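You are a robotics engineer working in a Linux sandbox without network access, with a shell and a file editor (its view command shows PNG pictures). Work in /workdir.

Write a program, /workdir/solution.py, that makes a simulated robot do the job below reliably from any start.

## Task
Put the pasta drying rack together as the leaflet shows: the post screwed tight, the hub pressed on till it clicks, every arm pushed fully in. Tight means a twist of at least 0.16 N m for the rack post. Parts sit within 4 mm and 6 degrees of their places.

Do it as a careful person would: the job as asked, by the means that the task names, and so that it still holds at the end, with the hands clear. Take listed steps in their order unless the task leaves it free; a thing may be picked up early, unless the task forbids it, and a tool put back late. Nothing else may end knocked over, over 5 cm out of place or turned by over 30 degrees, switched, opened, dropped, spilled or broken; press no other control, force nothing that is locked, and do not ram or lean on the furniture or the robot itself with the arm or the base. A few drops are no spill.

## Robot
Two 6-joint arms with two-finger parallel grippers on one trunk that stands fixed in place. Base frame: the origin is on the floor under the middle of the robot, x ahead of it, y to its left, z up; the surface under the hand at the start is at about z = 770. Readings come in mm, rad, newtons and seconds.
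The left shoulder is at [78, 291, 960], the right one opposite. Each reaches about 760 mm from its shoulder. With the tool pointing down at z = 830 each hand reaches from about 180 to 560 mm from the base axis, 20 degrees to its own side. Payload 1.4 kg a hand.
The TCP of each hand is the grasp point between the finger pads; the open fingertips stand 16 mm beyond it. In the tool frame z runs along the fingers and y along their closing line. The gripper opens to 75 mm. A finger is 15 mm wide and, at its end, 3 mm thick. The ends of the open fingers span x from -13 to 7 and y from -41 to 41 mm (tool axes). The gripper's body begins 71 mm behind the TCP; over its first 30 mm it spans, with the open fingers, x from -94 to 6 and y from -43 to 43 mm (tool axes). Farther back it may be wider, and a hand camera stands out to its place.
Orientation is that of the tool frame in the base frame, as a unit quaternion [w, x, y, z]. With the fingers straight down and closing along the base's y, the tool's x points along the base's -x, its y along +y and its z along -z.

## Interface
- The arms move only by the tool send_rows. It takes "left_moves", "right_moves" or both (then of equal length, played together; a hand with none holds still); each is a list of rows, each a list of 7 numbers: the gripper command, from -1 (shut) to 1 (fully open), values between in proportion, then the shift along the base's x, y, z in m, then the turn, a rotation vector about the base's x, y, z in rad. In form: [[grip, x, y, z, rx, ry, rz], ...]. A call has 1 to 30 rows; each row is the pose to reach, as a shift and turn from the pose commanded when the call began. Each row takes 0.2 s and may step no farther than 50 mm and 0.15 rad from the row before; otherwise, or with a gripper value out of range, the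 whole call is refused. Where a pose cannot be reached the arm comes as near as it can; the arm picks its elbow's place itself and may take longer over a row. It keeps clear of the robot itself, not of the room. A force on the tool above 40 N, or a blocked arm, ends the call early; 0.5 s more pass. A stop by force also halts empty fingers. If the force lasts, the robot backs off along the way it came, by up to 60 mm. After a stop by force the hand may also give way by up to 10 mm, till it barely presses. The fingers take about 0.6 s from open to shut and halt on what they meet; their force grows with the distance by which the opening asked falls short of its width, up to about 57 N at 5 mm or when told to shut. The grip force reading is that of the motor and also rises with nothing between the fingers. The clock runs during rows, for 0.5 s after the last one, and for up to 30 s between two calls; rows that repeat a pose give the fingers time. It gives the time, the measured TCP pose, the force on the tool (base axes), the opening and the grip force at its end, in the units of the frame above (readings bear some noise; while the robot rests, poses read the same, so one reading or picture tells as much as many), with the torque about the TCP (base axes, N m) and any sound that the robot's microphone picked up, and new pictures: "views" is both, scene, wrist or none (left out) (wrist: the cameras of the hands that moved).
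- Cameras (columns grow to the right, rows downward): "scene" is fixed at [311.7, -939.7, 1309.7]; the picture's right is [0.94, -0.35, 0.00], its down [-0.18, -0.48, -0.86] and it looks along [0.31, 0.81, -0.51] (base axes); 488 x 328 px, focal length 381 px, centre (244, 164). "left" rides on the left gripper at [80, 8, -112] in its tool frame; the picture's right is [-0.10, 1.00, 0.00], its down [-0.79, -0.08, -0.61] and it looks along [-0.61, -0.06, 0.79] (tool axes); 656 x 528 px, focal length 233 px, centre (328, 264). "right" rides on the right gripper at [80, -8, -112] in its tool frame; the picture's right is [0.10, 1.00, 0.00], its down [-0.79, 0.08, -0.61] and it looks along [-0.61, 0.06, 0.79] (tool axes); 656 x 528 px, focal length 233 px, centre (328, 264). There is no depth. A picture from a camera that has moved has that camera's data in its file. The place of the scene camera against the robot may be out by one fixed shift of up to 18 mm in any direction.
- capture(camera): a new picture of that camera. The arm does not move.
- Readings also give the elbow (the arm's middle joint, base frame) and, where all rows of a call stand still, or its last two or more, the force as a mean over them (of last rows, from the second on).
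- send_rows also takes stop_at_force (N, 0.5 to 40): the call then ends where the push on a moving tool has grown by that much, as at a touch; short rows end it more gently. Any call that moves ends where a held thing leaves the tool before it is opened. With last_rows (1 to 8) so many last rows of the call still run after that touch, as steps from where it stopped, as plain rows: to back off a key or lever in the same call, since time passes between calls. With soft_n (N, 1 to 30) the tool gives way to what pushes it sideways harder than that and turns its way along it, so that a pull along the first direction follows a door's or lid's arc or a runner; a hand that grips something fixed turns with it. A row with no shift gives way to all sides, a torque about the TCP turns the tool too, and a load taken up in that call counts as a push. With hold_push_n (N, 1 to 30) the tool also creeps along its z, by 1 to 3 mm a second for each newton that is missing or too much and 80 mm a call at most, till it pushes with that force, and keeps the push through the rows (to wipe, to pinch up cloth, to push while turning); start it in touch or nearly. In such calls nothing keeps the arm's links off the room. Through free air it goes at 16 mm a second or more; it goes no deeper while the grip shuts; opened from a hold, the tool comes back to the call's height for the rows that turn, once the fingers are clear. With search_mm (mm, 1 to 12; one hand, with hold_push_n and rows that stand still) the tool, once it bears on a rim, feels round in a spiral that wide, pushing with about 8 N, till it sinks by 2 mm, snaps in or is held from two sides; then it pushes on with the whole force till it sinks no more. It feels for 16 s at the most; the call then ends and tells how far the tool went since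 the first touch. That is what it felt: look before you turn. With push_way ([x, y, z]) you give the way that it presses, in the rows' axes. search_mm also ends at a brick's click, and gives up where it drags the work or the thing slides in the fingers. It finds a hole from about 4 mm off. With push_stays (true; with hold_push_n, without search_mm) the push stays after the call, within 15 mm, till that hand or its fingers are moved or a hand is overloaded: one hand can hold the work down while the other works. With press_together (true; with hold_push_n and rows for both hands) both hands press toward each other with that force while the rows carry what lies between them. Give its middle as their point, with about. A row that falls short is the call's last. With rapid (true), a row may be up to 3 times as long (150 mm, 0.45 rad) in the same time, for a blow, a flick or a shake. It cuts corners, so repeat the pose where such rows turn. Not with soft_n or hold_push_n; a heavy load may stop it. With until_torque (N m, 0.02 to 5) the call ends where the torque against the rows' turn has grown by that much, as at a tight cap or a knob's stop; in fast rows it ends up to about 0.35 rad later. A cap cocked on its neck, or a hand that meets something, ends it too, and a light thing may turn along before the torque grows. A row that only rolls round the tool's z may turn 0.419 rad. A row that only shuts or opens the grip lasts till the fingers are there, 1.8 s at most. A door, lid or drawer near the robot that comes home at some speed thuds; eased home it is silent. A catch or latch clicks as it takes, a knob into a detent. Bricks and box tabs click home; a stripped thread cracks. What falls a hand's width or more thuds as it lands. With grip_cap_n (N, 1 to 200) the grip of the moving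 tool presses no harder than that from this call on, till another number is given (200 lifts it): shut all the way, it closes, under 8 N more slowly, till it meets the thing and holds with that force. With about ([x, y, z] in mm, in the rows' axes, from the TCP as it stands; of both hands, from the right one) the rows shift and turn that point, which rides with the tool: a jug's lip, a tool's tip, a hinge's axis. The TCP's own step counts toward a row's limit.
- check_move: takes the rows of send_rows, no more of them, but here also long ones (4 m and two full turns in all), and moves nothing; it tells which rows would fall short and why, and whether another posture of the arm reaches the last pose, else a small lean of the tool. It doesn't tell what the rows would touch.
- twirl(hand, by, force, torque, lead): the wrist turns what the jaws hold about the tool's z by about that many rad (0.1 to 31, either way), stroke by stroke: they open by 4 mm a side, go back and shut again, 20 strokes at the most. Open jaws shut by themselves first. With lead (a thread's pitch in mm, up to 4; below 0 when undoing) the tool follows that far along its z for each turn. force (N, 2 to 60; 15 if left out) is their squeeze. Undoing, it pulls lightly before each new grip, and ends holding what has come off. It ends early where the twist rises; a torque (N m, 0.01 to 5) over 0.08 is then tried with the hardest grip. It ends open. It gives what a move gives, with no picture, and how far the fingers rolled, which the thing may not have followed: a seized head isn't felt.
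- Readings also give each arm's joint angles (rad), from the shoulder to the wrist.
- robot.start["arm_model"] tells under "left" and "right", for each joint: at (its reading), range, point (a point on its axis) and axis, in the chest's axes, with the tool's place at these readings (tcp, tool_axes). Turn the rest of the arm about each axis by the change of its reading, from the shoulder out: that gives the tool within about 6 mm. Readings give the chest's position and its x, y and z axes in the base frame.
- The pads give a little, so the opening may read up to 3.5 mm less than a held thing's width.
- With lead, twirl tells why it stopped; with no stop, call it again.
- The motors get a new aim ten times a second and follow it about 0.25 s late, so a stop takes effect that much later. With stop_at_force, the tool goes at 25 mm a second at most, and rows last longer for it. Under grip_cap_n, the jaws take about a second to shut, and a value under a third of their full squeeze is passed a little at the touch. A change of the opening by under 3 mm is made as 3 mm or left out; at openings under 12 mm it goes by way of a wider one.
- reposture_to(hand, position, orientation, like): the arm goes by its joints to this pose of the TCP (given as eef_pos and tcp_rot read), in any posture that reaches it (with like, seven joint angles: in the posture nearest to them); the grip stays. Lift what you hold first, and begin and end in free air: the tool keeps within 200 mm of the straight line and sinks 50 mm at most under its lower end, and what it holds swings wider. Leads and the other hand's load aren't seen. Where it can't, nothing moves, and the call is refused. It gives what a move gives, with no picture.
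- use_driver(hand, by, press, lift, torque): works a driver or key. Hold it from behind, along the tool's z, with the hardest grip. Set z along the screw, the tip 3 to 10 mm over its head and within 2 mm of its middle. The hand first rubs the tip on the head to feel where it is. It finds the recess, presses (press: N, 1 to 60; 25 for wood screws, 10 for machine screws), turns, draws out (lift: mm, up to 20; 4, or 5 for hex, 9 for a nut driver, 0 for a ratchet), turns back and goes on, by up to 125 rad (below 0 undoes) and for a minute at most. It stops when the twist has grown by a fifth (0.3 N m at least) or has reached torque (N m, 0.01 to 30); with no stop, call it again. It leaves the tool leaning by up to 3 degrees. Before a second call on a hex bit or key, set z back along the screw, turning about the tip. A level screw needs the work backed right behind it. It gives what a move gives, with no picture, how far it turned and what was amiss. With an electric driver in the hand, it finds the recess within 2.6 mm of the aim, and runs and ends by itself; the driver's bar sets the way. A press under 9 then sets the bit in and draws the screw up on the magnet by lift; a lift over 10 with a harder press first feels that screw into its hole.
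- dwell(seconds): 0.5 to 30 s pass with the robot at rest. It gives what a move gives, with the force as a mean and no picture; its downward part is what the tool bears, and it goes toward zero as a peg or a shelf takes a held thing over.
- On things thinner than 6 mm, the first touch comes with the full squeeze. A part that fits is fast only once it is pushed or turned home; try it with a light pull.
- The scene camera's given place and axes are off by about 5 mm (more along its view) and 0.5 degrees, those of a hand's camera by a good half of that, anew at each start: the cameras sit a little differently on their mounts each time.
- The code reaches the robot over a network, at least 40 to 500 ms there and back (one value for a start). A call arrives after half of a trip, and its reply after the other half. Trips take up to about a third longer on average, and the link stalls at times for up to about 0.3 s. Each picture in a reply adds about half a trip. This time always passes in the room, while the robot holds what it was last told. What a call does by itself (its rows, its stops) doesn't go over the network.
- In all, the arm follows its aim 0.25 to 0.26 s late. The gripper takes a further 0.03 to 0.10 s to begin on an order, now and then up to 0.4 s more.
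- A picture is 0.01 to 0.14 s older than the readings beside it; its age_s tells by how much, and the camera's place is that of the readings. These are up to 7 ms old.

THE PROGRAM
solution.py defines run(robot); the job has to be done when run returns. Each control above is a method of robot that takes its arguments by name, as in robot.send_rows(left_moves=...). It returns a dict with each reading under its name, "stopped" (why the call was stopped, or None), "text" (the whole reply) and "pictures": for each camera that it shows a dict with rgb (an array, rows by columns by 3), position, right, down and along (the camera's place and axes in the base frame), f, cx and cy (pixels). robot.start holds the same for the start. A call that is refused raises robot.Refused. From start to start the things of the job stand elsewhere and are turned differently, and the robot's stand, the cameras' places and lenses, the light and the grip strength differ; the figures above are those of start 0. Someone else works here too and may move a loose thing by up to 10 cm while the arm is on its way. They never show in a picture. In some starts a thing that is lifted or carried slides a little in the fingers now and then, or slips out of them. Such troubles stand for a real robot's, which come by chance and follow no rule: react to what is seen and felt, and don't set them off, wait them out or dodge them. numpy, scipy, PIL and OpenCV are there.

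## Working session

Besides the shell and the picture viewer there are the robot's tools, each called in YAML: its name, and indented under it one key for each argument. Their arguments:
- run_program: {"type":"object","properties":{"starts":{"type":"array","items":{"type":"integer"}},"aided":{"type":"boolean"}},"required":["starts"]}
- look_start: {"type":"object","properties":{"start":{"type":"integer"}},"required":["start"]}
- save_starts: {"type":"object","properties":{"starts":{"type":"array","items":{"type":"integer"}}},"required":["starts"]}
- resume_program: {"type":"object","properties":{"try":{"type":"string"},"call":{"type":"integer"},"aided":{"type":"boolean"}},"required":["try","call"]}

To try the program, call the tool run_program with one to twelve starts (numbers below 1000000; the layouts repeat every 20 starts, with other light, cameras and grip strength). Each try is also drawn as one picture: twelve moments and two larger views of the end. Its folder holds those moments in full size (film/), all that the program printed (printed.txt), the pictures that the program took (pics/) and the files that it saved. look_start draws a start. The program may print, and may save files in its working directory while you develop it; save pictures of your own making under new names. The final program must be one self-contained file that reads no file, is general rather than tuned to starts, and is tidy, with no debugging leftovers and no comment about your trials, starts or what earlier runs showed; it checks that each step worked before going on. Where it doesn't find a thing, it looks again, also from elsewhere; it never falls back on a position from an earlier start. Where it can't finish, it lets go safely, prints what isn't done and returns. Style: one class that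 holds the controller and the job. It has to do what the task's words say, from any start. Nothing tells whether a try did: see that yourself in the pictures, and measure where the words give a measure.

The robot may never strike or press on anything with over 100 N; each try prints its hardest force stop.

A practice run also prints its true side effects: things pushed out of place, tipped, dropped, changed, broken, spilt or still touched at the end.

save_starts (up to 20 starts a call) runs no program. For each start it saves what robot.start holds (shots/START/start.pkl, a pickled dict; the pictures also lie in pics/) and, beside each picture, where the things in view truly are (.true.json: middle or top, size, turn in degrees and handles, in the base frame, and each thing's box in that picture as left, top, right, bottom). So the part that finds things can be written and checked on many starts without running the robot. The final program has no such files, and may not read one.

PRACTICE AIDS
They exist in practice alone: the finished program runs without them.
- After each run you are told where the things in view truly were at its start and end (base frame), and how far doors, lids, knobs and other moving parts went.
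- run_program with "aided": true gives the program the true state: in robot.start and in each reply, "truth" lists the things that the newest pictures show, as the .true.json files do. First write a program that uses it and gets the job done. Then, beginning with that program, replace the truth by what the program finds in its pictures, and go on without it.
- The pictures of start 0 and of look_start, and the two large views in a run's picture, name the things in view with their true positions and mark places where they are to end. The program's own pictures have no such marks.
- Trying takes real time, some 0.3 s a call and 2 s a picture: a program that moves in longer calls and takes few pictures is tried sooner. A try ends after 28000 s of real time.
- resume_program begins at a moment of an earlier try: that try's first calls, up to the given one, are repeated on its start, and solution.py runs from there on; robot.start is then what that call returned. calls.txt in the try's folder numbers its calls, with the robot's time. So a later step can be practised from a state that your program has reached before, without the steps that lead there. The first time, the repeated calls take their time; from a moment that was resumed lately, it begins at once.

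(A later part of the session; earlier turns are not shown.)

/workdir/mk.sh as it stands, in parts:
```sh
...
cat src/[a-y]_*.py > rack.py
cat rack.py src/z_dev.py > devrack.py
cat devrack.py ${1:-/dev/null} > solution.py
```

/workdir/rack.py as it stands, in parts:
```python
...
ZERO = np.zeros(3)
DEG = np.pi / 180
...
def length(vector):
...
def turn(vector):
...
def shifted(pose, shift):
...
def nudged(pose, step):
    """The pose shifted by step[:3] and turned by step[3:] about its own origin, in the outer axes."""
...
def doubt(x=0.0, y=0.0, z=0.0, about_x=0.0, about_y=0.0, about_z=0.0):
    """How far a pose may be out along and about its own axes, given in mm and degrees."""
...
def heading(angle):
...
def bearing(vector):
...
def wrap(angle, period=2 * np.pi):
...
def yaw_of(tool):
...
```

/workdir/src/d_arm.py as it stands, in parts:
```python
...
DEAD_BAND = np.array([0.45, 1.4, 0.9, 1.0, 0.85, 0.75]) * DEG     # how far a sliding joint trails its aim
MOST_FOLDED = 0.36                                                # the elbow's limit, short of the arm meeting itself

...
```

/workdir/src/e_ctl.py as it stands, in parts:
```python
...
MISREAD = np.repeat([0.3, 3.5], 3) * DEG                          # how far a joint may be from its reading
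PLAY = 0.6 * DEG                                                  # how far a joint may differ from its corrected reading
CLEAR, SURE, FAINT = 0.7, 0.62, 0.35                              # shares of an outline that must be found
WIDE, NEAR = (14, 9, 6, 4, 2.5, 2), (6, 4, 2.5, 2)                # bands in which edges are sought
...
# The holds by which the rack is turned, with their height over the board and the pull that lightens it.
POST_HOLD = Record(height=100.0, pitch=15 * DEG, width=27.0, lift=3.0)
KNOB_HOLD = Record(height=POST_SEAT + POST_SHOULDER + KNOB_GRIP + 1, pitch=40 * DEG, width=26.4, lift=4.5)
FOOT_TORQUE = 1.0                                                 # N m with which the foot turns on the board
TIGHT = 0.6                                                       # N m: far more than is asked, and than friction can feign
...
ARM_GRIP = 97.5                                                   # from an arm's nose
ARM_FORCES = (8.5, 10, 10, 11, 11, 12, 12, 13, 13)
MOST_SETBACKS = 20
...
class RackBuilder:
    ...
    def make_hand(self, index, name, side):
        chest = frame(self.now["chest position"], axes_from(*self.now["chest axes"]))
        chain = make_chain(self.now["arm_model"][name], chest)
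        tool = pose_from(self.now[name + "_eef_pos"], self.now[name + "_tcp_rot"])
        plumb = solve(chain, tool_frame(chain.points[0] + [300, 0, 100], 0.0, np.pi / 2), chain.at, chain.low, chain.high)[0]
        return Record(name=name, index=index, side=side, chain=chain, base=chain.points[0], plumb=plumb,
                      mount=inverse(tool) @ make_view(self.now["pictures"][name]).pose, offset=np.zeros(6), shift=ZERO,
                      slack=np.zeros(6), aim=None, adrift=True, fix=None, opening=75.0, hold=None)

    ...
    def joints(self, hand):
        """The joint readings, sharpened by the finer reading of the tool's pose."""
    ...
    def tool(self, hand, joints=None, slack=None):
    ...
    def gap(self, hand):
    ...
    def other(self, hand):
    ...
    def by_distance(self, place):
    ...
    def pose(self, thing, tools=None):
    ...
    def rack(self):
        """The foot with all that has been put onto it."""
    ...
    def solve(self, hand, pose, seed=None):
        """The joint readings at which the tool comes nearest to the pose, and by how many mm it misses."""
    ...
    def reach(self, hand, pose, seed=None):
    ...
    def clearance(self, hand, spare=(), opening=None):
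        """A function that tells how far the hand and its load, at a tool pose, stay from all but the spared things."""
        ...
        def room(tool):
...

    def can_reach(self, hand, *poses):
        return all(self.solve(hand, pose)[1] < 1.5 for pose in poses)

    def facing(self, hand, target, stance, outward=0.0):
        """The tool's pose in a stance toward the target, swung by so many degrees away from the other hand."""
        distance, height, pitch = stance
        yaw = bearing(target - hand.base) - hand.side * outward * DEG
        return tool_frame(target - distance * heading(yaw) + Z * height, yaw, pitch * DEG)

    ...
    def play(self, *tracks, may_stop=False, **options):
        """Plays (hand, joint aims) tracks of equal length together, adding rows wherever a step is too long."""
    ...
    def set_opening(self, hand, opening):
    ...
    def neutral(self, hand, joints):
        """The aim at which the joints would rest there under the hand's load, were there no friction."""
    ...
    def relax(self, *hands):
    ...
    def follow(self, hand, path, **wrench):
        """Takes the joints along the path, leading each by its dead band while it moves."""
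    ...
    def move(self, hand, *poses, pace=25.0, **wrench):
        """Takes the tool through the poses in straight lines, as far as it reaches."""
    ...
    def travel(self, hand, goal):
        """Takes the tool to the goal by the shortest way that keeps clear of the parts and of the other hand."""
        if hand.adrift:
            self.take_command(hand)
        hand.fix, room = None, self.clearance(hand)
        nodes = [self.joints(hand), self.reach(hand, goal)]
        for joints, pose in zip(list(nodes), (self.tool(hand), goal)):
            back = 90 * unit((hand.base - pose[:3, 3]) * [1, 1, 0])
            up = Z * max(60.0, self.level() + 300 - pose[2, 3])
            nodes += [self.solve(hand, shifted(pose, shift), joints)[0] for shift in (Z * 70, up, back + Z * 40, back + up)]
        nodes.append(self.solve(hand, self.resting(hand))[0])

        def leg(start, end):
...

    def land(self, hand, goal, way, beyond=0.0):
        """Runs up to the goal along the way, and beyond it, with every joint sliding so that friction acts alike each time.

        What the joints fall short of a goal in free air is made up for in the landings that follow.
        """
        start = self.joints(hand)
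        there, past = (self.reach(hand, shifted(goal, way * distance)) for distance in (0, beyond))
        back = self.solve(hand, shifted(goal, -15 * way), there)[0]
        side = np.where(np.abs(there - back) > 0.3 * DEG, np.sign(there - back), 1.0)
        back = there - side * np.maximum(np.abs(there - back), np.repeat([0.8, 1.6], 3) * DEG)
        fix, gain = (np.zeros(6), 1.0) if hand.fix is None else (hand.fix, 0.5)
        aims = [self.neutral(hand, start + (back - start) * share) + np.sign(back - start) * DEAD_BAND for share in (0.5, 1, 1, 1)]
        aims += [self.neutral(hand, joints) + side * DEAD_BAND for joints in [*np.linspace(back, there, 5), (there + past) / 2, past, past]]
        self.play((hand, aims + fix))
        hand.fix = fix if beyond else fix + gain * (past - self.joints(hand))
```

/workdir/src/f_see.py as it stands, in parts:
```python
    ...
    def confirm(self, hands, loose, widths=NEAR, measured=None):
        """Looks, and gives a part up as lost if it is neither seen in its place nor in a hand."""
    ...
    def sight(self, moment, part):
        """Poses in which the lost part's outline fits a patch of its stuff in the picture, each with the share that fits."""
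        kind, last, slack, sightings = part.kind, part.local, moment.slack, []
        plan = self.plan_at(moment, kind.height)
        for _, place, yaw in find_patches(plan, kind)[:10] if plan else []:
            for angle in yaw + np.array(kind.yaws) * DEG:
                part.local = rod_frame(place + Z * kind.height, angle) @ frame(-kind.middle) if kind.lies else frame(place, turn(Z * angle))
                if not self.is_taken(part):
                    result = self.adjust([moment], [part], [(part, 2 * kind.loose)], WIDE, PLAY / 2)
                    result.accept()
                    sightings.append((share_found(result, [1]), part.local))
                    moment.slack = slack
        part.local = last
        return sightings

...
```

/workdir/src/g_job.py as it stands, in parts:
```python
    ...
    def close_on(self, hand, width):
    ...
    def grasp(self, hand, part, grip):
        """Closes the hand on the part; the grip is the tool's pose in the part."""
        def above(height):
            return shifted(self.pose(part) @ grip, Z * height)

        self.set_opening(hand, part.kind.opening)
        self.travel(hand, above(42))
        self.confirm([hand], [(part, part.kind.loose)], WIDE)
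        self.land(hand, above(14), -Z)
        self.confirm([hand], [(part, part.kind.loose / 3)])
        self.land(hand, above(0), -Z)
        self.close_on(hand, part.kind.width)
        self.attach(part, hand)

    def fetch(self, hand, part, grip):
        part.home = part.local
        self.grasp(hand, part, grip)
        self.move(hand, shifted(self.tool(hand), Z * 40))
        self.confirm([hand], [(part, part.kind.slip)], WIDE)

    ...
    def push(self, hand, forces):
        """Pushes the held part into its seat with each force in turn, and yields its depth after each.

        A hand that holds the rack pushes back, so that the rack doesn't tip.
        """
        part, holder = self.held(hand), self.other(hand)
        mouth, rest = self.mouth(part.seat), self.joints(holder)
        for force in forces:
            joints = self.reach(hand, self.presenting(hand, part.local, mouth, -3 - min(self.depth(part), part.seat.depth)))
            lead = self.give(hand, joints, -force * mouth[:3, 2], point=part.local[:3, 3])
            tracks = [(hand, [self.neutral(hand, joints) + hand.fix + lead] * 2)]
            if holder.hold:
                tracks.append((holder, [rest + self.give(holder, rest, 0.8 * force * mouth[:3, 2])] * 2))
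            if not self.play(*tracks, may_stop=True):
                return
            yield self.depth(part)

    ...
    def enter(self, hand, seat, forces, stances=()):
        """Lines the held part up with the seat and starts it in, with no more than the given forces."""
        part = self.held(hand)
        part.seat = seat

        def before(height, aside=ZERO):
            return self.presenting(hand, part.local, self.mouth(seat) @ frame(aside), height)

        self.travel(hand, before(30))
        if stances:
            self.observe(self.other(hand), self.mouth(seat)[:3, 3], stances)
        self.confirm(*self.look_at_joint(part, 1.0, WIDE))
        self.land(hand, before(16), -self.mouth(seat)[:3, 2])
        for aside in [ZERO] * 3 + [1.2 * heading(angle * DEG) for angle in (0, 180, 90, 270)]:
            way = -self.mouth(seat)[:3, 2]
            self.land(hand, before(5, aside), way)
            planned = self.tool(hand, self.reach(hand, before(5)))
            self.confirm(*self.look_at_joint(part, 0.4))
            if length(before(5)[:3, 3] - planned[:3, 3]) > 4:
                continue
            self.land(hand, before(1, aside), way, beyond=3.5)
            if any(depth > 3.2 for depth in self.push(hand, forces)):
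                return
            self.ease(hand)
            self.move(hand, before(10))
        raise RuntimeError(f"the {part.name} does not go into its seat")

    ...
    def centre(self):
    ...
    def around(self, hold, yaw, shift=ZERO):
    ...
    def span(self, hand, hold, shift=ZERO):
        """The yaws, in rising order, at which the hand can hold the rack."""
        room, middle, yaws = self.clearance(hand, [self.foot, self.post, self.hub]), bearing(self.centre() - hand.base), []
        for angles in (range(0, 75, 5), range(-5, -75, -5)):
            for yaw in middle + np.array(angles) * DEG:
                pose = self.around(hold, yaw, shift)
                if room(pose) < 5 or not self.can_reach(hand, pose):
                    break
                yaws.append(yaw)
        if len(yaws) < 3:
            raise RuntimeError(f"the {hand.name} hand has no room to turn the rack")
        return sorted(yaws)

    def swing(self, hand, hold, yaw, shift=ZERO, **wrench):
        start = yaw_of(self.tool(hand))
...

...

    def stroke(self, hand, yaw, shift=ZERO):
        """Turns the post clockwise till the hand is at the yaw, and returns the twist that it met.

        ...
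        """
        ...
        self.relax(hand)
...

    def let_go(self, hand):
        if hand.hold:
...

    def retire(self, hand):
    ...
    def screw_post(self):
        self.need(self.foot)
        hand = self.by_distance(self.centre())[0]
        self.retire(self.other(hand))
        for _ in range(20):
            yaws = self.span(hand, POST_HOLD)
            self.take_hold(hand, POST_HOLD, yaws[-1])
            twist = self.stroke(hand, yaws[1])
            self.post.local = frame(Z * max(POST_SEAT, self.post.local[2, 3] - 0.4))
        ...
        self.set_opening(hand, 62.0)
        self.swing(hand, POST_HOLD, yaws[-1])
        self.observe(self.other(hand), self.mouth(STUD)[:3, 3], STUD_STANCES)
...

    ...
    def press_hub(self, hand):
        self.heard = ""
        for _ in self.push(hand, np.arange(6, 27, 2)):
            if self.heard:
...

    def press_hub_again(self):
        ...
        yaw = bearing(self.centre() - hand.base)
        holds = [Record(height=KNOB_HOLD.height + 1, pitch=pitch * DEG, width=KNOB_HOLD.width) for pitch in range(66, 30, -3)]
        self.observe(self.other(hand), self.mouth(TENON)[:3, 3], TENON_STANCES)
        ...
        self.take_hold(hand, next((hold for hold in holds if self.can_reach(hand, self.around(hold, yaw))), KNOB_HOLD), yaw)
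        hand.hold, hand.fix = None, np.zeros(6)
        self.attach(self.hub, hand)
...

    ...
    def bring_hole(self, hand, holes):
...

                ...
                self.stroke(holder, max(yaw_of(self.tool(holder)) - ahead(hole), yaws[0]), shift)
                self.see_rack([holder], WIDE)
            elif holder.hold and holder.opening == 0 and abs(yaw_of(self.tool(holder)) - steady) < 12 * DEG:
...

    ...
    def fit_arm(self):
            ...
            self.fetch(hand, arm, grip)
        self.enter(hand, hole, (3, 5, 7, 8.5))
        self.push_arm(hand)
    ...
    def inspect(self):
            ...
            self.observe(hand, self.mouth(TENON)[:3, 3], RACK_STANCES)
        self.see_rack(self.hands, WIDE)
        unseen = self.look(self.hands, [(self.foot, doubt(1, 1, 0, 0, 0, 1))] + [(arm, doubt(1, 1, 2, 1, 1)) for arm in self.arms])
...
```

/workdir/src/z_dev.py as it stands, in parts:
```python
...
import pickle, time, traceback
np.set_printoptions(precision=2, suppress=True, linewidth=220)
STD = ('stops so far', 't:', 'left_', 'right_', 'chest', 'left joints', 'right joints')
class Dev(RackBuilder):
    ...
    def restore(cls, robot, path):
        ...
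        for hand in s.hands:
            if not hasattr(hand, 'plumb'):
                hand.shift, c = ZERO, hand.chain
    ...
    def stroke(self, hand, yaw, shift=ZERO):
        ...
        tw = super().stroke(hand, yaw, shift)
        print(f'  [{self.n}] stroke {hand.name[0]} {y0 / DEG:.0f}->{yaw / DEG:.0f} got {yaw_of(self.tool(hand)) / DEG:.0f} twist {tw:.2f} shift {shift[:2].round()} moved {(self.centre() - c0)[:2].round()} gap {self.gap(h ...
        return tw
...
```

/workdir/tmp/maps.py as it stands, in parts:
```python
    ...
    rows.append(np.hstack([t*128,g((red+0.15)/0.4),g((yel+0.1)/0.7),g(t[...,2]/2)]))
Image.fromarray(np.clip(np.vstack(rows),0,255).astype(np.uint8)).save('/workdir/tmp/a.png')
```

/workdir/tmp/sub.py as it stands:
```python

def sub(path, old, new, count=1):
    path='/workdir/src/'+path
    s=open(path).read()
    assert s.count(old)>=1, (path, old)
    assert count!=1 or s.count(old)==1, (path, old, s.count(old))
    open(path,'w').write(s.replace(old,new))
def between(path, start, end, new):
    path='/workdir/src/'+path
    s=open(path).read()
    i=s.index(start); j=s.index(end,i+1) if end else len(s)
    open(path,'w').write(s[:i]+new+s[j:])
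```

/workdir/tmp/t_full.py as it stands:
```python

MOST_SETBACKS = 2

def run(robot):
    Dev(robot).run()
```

```bash
cd /workdir && python3 - <<'EOF'
import sys; sys.path.insert(0,'/workdir/tmp')
from sub import *
sub('d_arm.py',"MOST_FOLDED = 0.36                                                # the elbow's limit, short of the arm meeting itself",
"STRAIGHTEST = 0.44                                                # the elbow's limit, short of the stretched arm")
sub('d_arm.py','MOST_FOLDED','STRAIGHTEST')
sub('e_ctl.py','PLAY = 0.6 * DEG ','PLAY = 0.4 * DEG ')
sub('f_see.py','PLAY / 2','0.7 * PLAY',2)
between('e_ctl.py','    def can_reach','    def facing','''    def can_reach(self, hand, *poses, spare=0.1):
        """Whether the hand reaches the poses with so much of the elbow's bend to spare."""
        return all(miss < 1.5 and joints[2] > STRAIGHTEST + spare for joints, miss in (self.solve(hand, pose) for pose in poses))

''')
between('e_ctl.py','    def land(',None,'''    def land(self, hand, goal, way, beyond=0.0):
        """Runs up to the goal along the way, and beyond it, with every joint sliding so that friction acts alike each time.

        What the joints fall short of a goal in free air is made up for in the landings that follow.
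        """
        start = self.joints(hand)
        there, past = (self.reach(hand, shifted(goal, way * distance)) for distance in (0, beyond))
        run_up = there - self.solve(hand, shifted(goal, -15 * way), there)[0]
        gain = 0.6 if hand.landing else 1.0
        hand.landing = hand.landing or Record(sides=np.where(run_up < -0.3 * DEG, -1.0, 1.0), fix=np.zeros(6))
        sides = hand.landing.sides
        back = there - sides * np.maximum(np.abs(run_up), np.repeat([0.8, 1.6], 3) * DEG)
        aims = [self.neutral(hand, start + (back - start) * share) + np.sign(back - start) * DEAD_BAND for share in (0.5, 1, 1, 1)]
        aims += [self.neutral(hand, joints) + sides * DEAD_BAND for joints in [*np.linspace(back, there, 5), (there + past) / 2, past, past]]
        self.play((hand, aims + hand.landing.fix))
        if not beyond:
            hand.landing.fix = hand.landing.fix + gain * (past - self.joints(hand))

    def land_within(self, hand, goal, way, tolerance):
        """Lands up to three times, till the TCP is within the (level, upright) tolerance of the goal."""
        for _ in range(3):
            miss = self.tool(hand)[:3, 3] - goal[:3, 3]
            if length(miss[:2]) > tolerance[0] or abs(miss[2]) > tolerance[1]:
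                self.land(hand, goal, way)


''')
sub('e_ctl.py','hand.fix, room = None, self.clearance(hand)','hand.landing, room = None, self.clearance(hand)')
sub('e_ctl.py','fix=None, opening','landing=None, opening')
sub('e_ctl.py','POST_HOLD = Record(height=100.0, pitch=15 * DEG, width=27.0, lift=3.0)','POST_HOLD = Record(height=100.0, pitch=15 * DEG, width=27.0, lift=3.0, tolerance=(5, 20))')
sub('e_ctl.py','width=26.4, lift=4.5)','width=26.4, lift=4.5, tolerance=(4, 3))')
sub('g_job.py','hand.fix + lead','hand.landing.fix + lead')
sub('g_job.py','hand.hold, hand.fix = None, np.zeros(6)','hand.hold, hand.landing = None, Record(fix=np.zeros(6))')
sub('g_job.py','holds = [Record(height=KNOB_HOLD.height + 1, pitch=pitch * DEG, width=KNOB_HOLD.width) for pitch in range(66, 30, -3)]',
 'holds = [Record(**{**vars(KNOB_HOLD), "pitch": pitch * DEG}) for pitch in range(66, 30, -3)]')
sub('g_job.py','''        self.confirm([hand], [(part, part.kind.loose)], WIDE)
        self.land(hand, above(14), -Z)
        self.confirm([hand], [(part, part.kind.loose / 3)])
        self.land(hand, above(0), -Z)
''','''        self.confirm([hand], [(part, part.kind.loose)], WIDE, [part])
        self.land_within(hand, above(14), -Z, (4, 4))
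        self.confirm([hand], [(part, part.kind.loose / 3)], NEAR, [part])
        self.land_within(hand, above(0), -Z, (3, 3))
''')
sub('g_job.py','self.confirm([hand], [(part, part.kind.slip)], WIDE)','self.confirm([hand], [(part, part.kind.slip)], WIDE, [part])')
sub('g_job.py','if room(pose) < 5 or not self.can_reach(hand, pose):','if room(pose) < 5 or not self.can_reach(hand, pose, spare=0.25):')
between('g_job.py','    def swing(','    def let_go','''    def swing(self, hand, start, yaw, shift=ZERO, **wrench):
        """Swings the tool from a pose round the post till it is at the yaw, and shifts it on the way."""
        angle, arm = wrap(yaw - yaw_of(start)), (start[:3, 3] - self.centre()) * [1, 1, 0]
        arm = arm - start[:3, 1] * (arm @ start[:3, 1])
        shares = np.linspace(0, 1, int(abs(angle) / (7.4 * DEG)) + 2)[1:]
        poses = [nudged(start, np.r_[turn(Z * angle * share) @ arm - arm + shift * share, Z * angle * share]) for share in shares]
        self.move(hand, *poses, pace=60, **wrench)

    def see_rack(self, hands):
        self.confirm(hands, [(self.foot, doubt(4, 4, 0, 0, 0, 5 * self.hub.fast))], WIDE, self.rack())

    def take_hold(self, hand, hold, yaw):
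        """Closes the hand on the rack at that yaw."""
        self.set_opening(hand, 62.0)
        if not hand.hold:
            entries = [self.around(hold, one) for one in sorted(self.span(hand, hold), key=lambda one: abs(one - yaw))]
            entries = [shifted(pose, -50 * pose[:3, 2]) for pose in entries]
            self.travel(hand, next((pose for pose in entries if self.can_reach(hand, pose)), entries[0]))
            self.see_rack([hand])
            self.move(hand, self.around(hold, yaw_of(self.tool(hand))), pace=15)
        hand.hold, hand.landing = hold, None
        self.swing(hand, self.around(hold, yaw_of(self.tool(hand))), yaw)
        self.see_rack([hand])
        self.land_within(hand, self.around(hold, yaw), self.tool(hand)[:3, 2], hold.tolerance)
        self.close_on(hand, hold.width)

    def stroke(self, hand, yaw, shift):
        """Turns the post clockwise till the hand is at the yaw, leading it aside by the shift, and returns the twist that it met.

        Once the post is tight the foot turns along, and while it does, it slides freely.
        """
        hold, before = hand.hold, self.tool(hand)
        wrench = dict(force=Z * hold.lift + shift / 25, torque=-Z * FOOT_TORQUE) if self.post.fast else dict(force=-Z * 1.5)
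        self.swing(hand, before, yaw, shift, **wrench)
        twist = -self.twist(hand)
        self.relax(hand)
        if self.post.fast or twist > TIGHT:
            after = self.tool(hand)
            self.foot.local = nudged(self.foot.local, np.r_[after[:2, 3] - before[:2, 3], ZERO, wrap(yaw_of(after) - yaw_of(before))])
        return twist

''')
sub('g_job.py','self.see_rack([holder], WIDE)','self.see_rack([holder])')
sub('g_job.py','self.see_rack(self.hands, WIDE)','self.see_rack(self.hands)')
sub('g_job.py','''        hand = self.by_distance(self.centre())[0]
        self.retire(self.other(hand))
        for _ in range(20):''','''        hand = self.by_distance(self.centre())[0]
        place = self.centre() + 10 * heading(bearing(hand.base - self.centre()))
        self.retire(self.other(hand))
        for _ in range(24):''')
sub('g_job.py','twist = self.stroke(hand, yaws[1])','twist = self.stroke(hand, yaws[1], np.clip(place - self.centre(), -10, 10))')
sub('g_job.py','self.swing(hand, POST_HOLD, yaws[-1])','self.swing(hand, self.tool(hand), yaws[-1])')
sub('g_job.py','np.arange(6, 27, 2)','np.arange(6, 33, 2)')
sub('g_job.py','self.enter(hand, hole, (3, 5, 7, 8.5))','self.enter(hand, hole, (3, 6, 8.5, 10))')
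sub('g_job.py','depth > 3.2 for depth','depth > 3.5 for depth')
sub('e_ctl.py','ARM_FORCES = (8.5, 10, 10, 11, 11, 12, 12, 13, 13)','ARM_FORCES = (10, 10, 10, 11, 11, 12, 12, 13, 13, 13)')
sub('z_dev.py','def stroke(self, hand, yaw, shift=ZERO):','def stroke(self, hand, yaw, shift):')
sub('z_dev.py',"""            if not hasattr(hand, 'plumb'):""","""            if not hasattr(hand, 'landing'):
                hand.landing = None
            if not hasattr(hand, 'plumb'):""")
sub('z_dev.py',""" gap {self.gap(hand)} strain {getattr(self, "strained", ZERO).round(1)}')""",""" at {self.centre()[:2].round()}')""")
sub('z_dev.py',"""np.set_printoptions(precision=2, suppress=True, linewidth=220)""","""np.set_printoptions(precision=2, suppress=True, linewidth=220, formatter={'float': lambda v: f'{round(v, 2) + 0:g}'})""")
EOF
./mk.sh tmp/t_full.py; timeout 900 python3 mock.py > tmp/mock.txt; grep -v "^  \[" tmp/mock.txt | tail -22; grep stroke tmp/mock.txt | cut -c1-90| sed -n '1p;13,40p'
```

```text
== survey call 0 t 0.0 rack None
level 779.0 offsets [array([0, 0, 0, 0, 0, 0]), array([0, 0, 0, 0, 0, 0])]
f:638,-140,789 p:549,-327,800 h:510,32,799 a:520,-526,793 a:520,-481,793 a:520,-436,793 a:520,-391,793 a:520,109,793 a:520,154,793 a:520,199,793 a:520,244,793
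== stand_post call 2 t 1.5 rack [638 -140 779]
== screw_post call 24 t 50.4 rack [638 -140 779]
== seat_hub call 101 t 247.7 rack [628.36 -142.67 779]
== place_rack call 145 t 347.9 rack [489 -148 779]
== fit_arm call 164 t 395.4 rack [489 -52 779]
== fit_arm call 200 t 461.4 rack [489 -52 779]
== fit_arm call 240 t 534.2 rack [489 -52 779]
== fit_arm call 280 t 607.0 rack [489 -52 779]
== fit_arm call 320 t 679.8 rack [489 -52 779]
== fit_arm call 360 t 753.8 rack [489 -52 779]
== fit_arm call 402 t 831.1 rack [489 -52 779]
== fit_arm call 444 t 908.6 rack [489 -52 779]
== inspect call 486 t 986.1 rack [489 -52 779]
The rack is put together.
sim 1003.3000000000023 pics 139 calls 494 cpu 14.796506881713867
  [31] stroke r 80->-45 got -45 twist 0.00 shift [-10 -3] moved [0 0] at [638 -140]
  [107] stroke r 80->-45 got -45 twist 1.20 shift [-46 -2] moved [-46 -2] at [582 -144]
  [113] stroke r 87->-43 got -43 twist 1.20 shift [-46 -2] moved [-46 -2] at [535 -146]
  [119] stroke r 88->-42 got -42 twist 1.20 shift [-46 -2] moved [-46 -2] at [489 -148]
  [156] stroke r 90->-40 got -40 twist 1.20 shift [0 48] moved [0 48] at [489 -100]
  [162] stroke r 95->-35 got -35 twist 1.20 shift [0 48] moved [0 48] at [489 -52]
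  [207] stroke r 85->-0 got -0 twist 1.20 shift [0 0] moved [0 0] at [489 -52]
  [247] stroke r 85->-5 got -5 twist 1.20 shift [0 0] moved [0 0] at [489 -52]
  [287] stroke r 85->-5 got -5 twist 1.20 shift [0 0] moved [0 0] at [489 -52]
  [332] stroke l -4->-54 got -54 twist 1.20 shift [0 0] moved [0 0] at [489 -52]
  [367] stroke l -4->-74 got -74 twist 1.20 shift [0 0] moved [0 0] at [489 -52]
  [374] stroke l -27->-47 got -47 twist 1.20 shift [0 0] moved [0 0] at [489 -52]
  [409] stroke l -4->-74 got -74 twist 1.20 shift [0 0] moved [0 0] at [489 -52]
  [416] stroke l -27->-47 got -47 twist 1.20 shift [0 0] moved [0 0] at [489 -52]
  [451] stroke l -4->-74 got -74 twist 1.20 shift [0 0] moved [0 0] at [489 -52]
  [458] stroke l -27->-47 got -47 twist 1.20 shift [0 0] moved [0 0] at [489 -52]
```

```bash
cd /workdir; ls; wc -l src/*.py; cat mk.sh; cat tmp/t_full.py
```

```text
__pycache__
an1.py
an2.py
ctl.py
dbg.py
dev.py
devrack.py
exp.py
geo.py
kin.py
lk.py
mk.sh
mock.py
parts.py
pics
rack.py
runs
sf.py
sf2.py
sf3.py
sf4.py
sf5.py
sf6.py
sf7.py
shots
solution.py
src
start0
sv.py
svd.py
t1.py
t2.py
t3.py
t4.py
t5.py
tmp
vis.py
z.py
  119 src/a_geo.py
  145 src/b_shapes.py
  204 src/c_vis.py
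   59 src/d_arm.py
  309 src/e_ctl.py
  208 src/f_see.py
  483 src/g_job.py
    4 src/h_run.py
  124 src/z_dev.py
 1655 total
#!/bin/bash
# mk.sh [tail.py] : builds rack.py (final form) and dev.py / solution.py (with the harness)
cd /workdir
cat src/[a-y]_*.py > rack.py
cat rack.py src/z_dev.py > devrack.py
cat devrack.py ${1:-/dev/null} > solution.py

MOST_SETBACKS = 2

def run(robot):
    Dev(robot).run()
```

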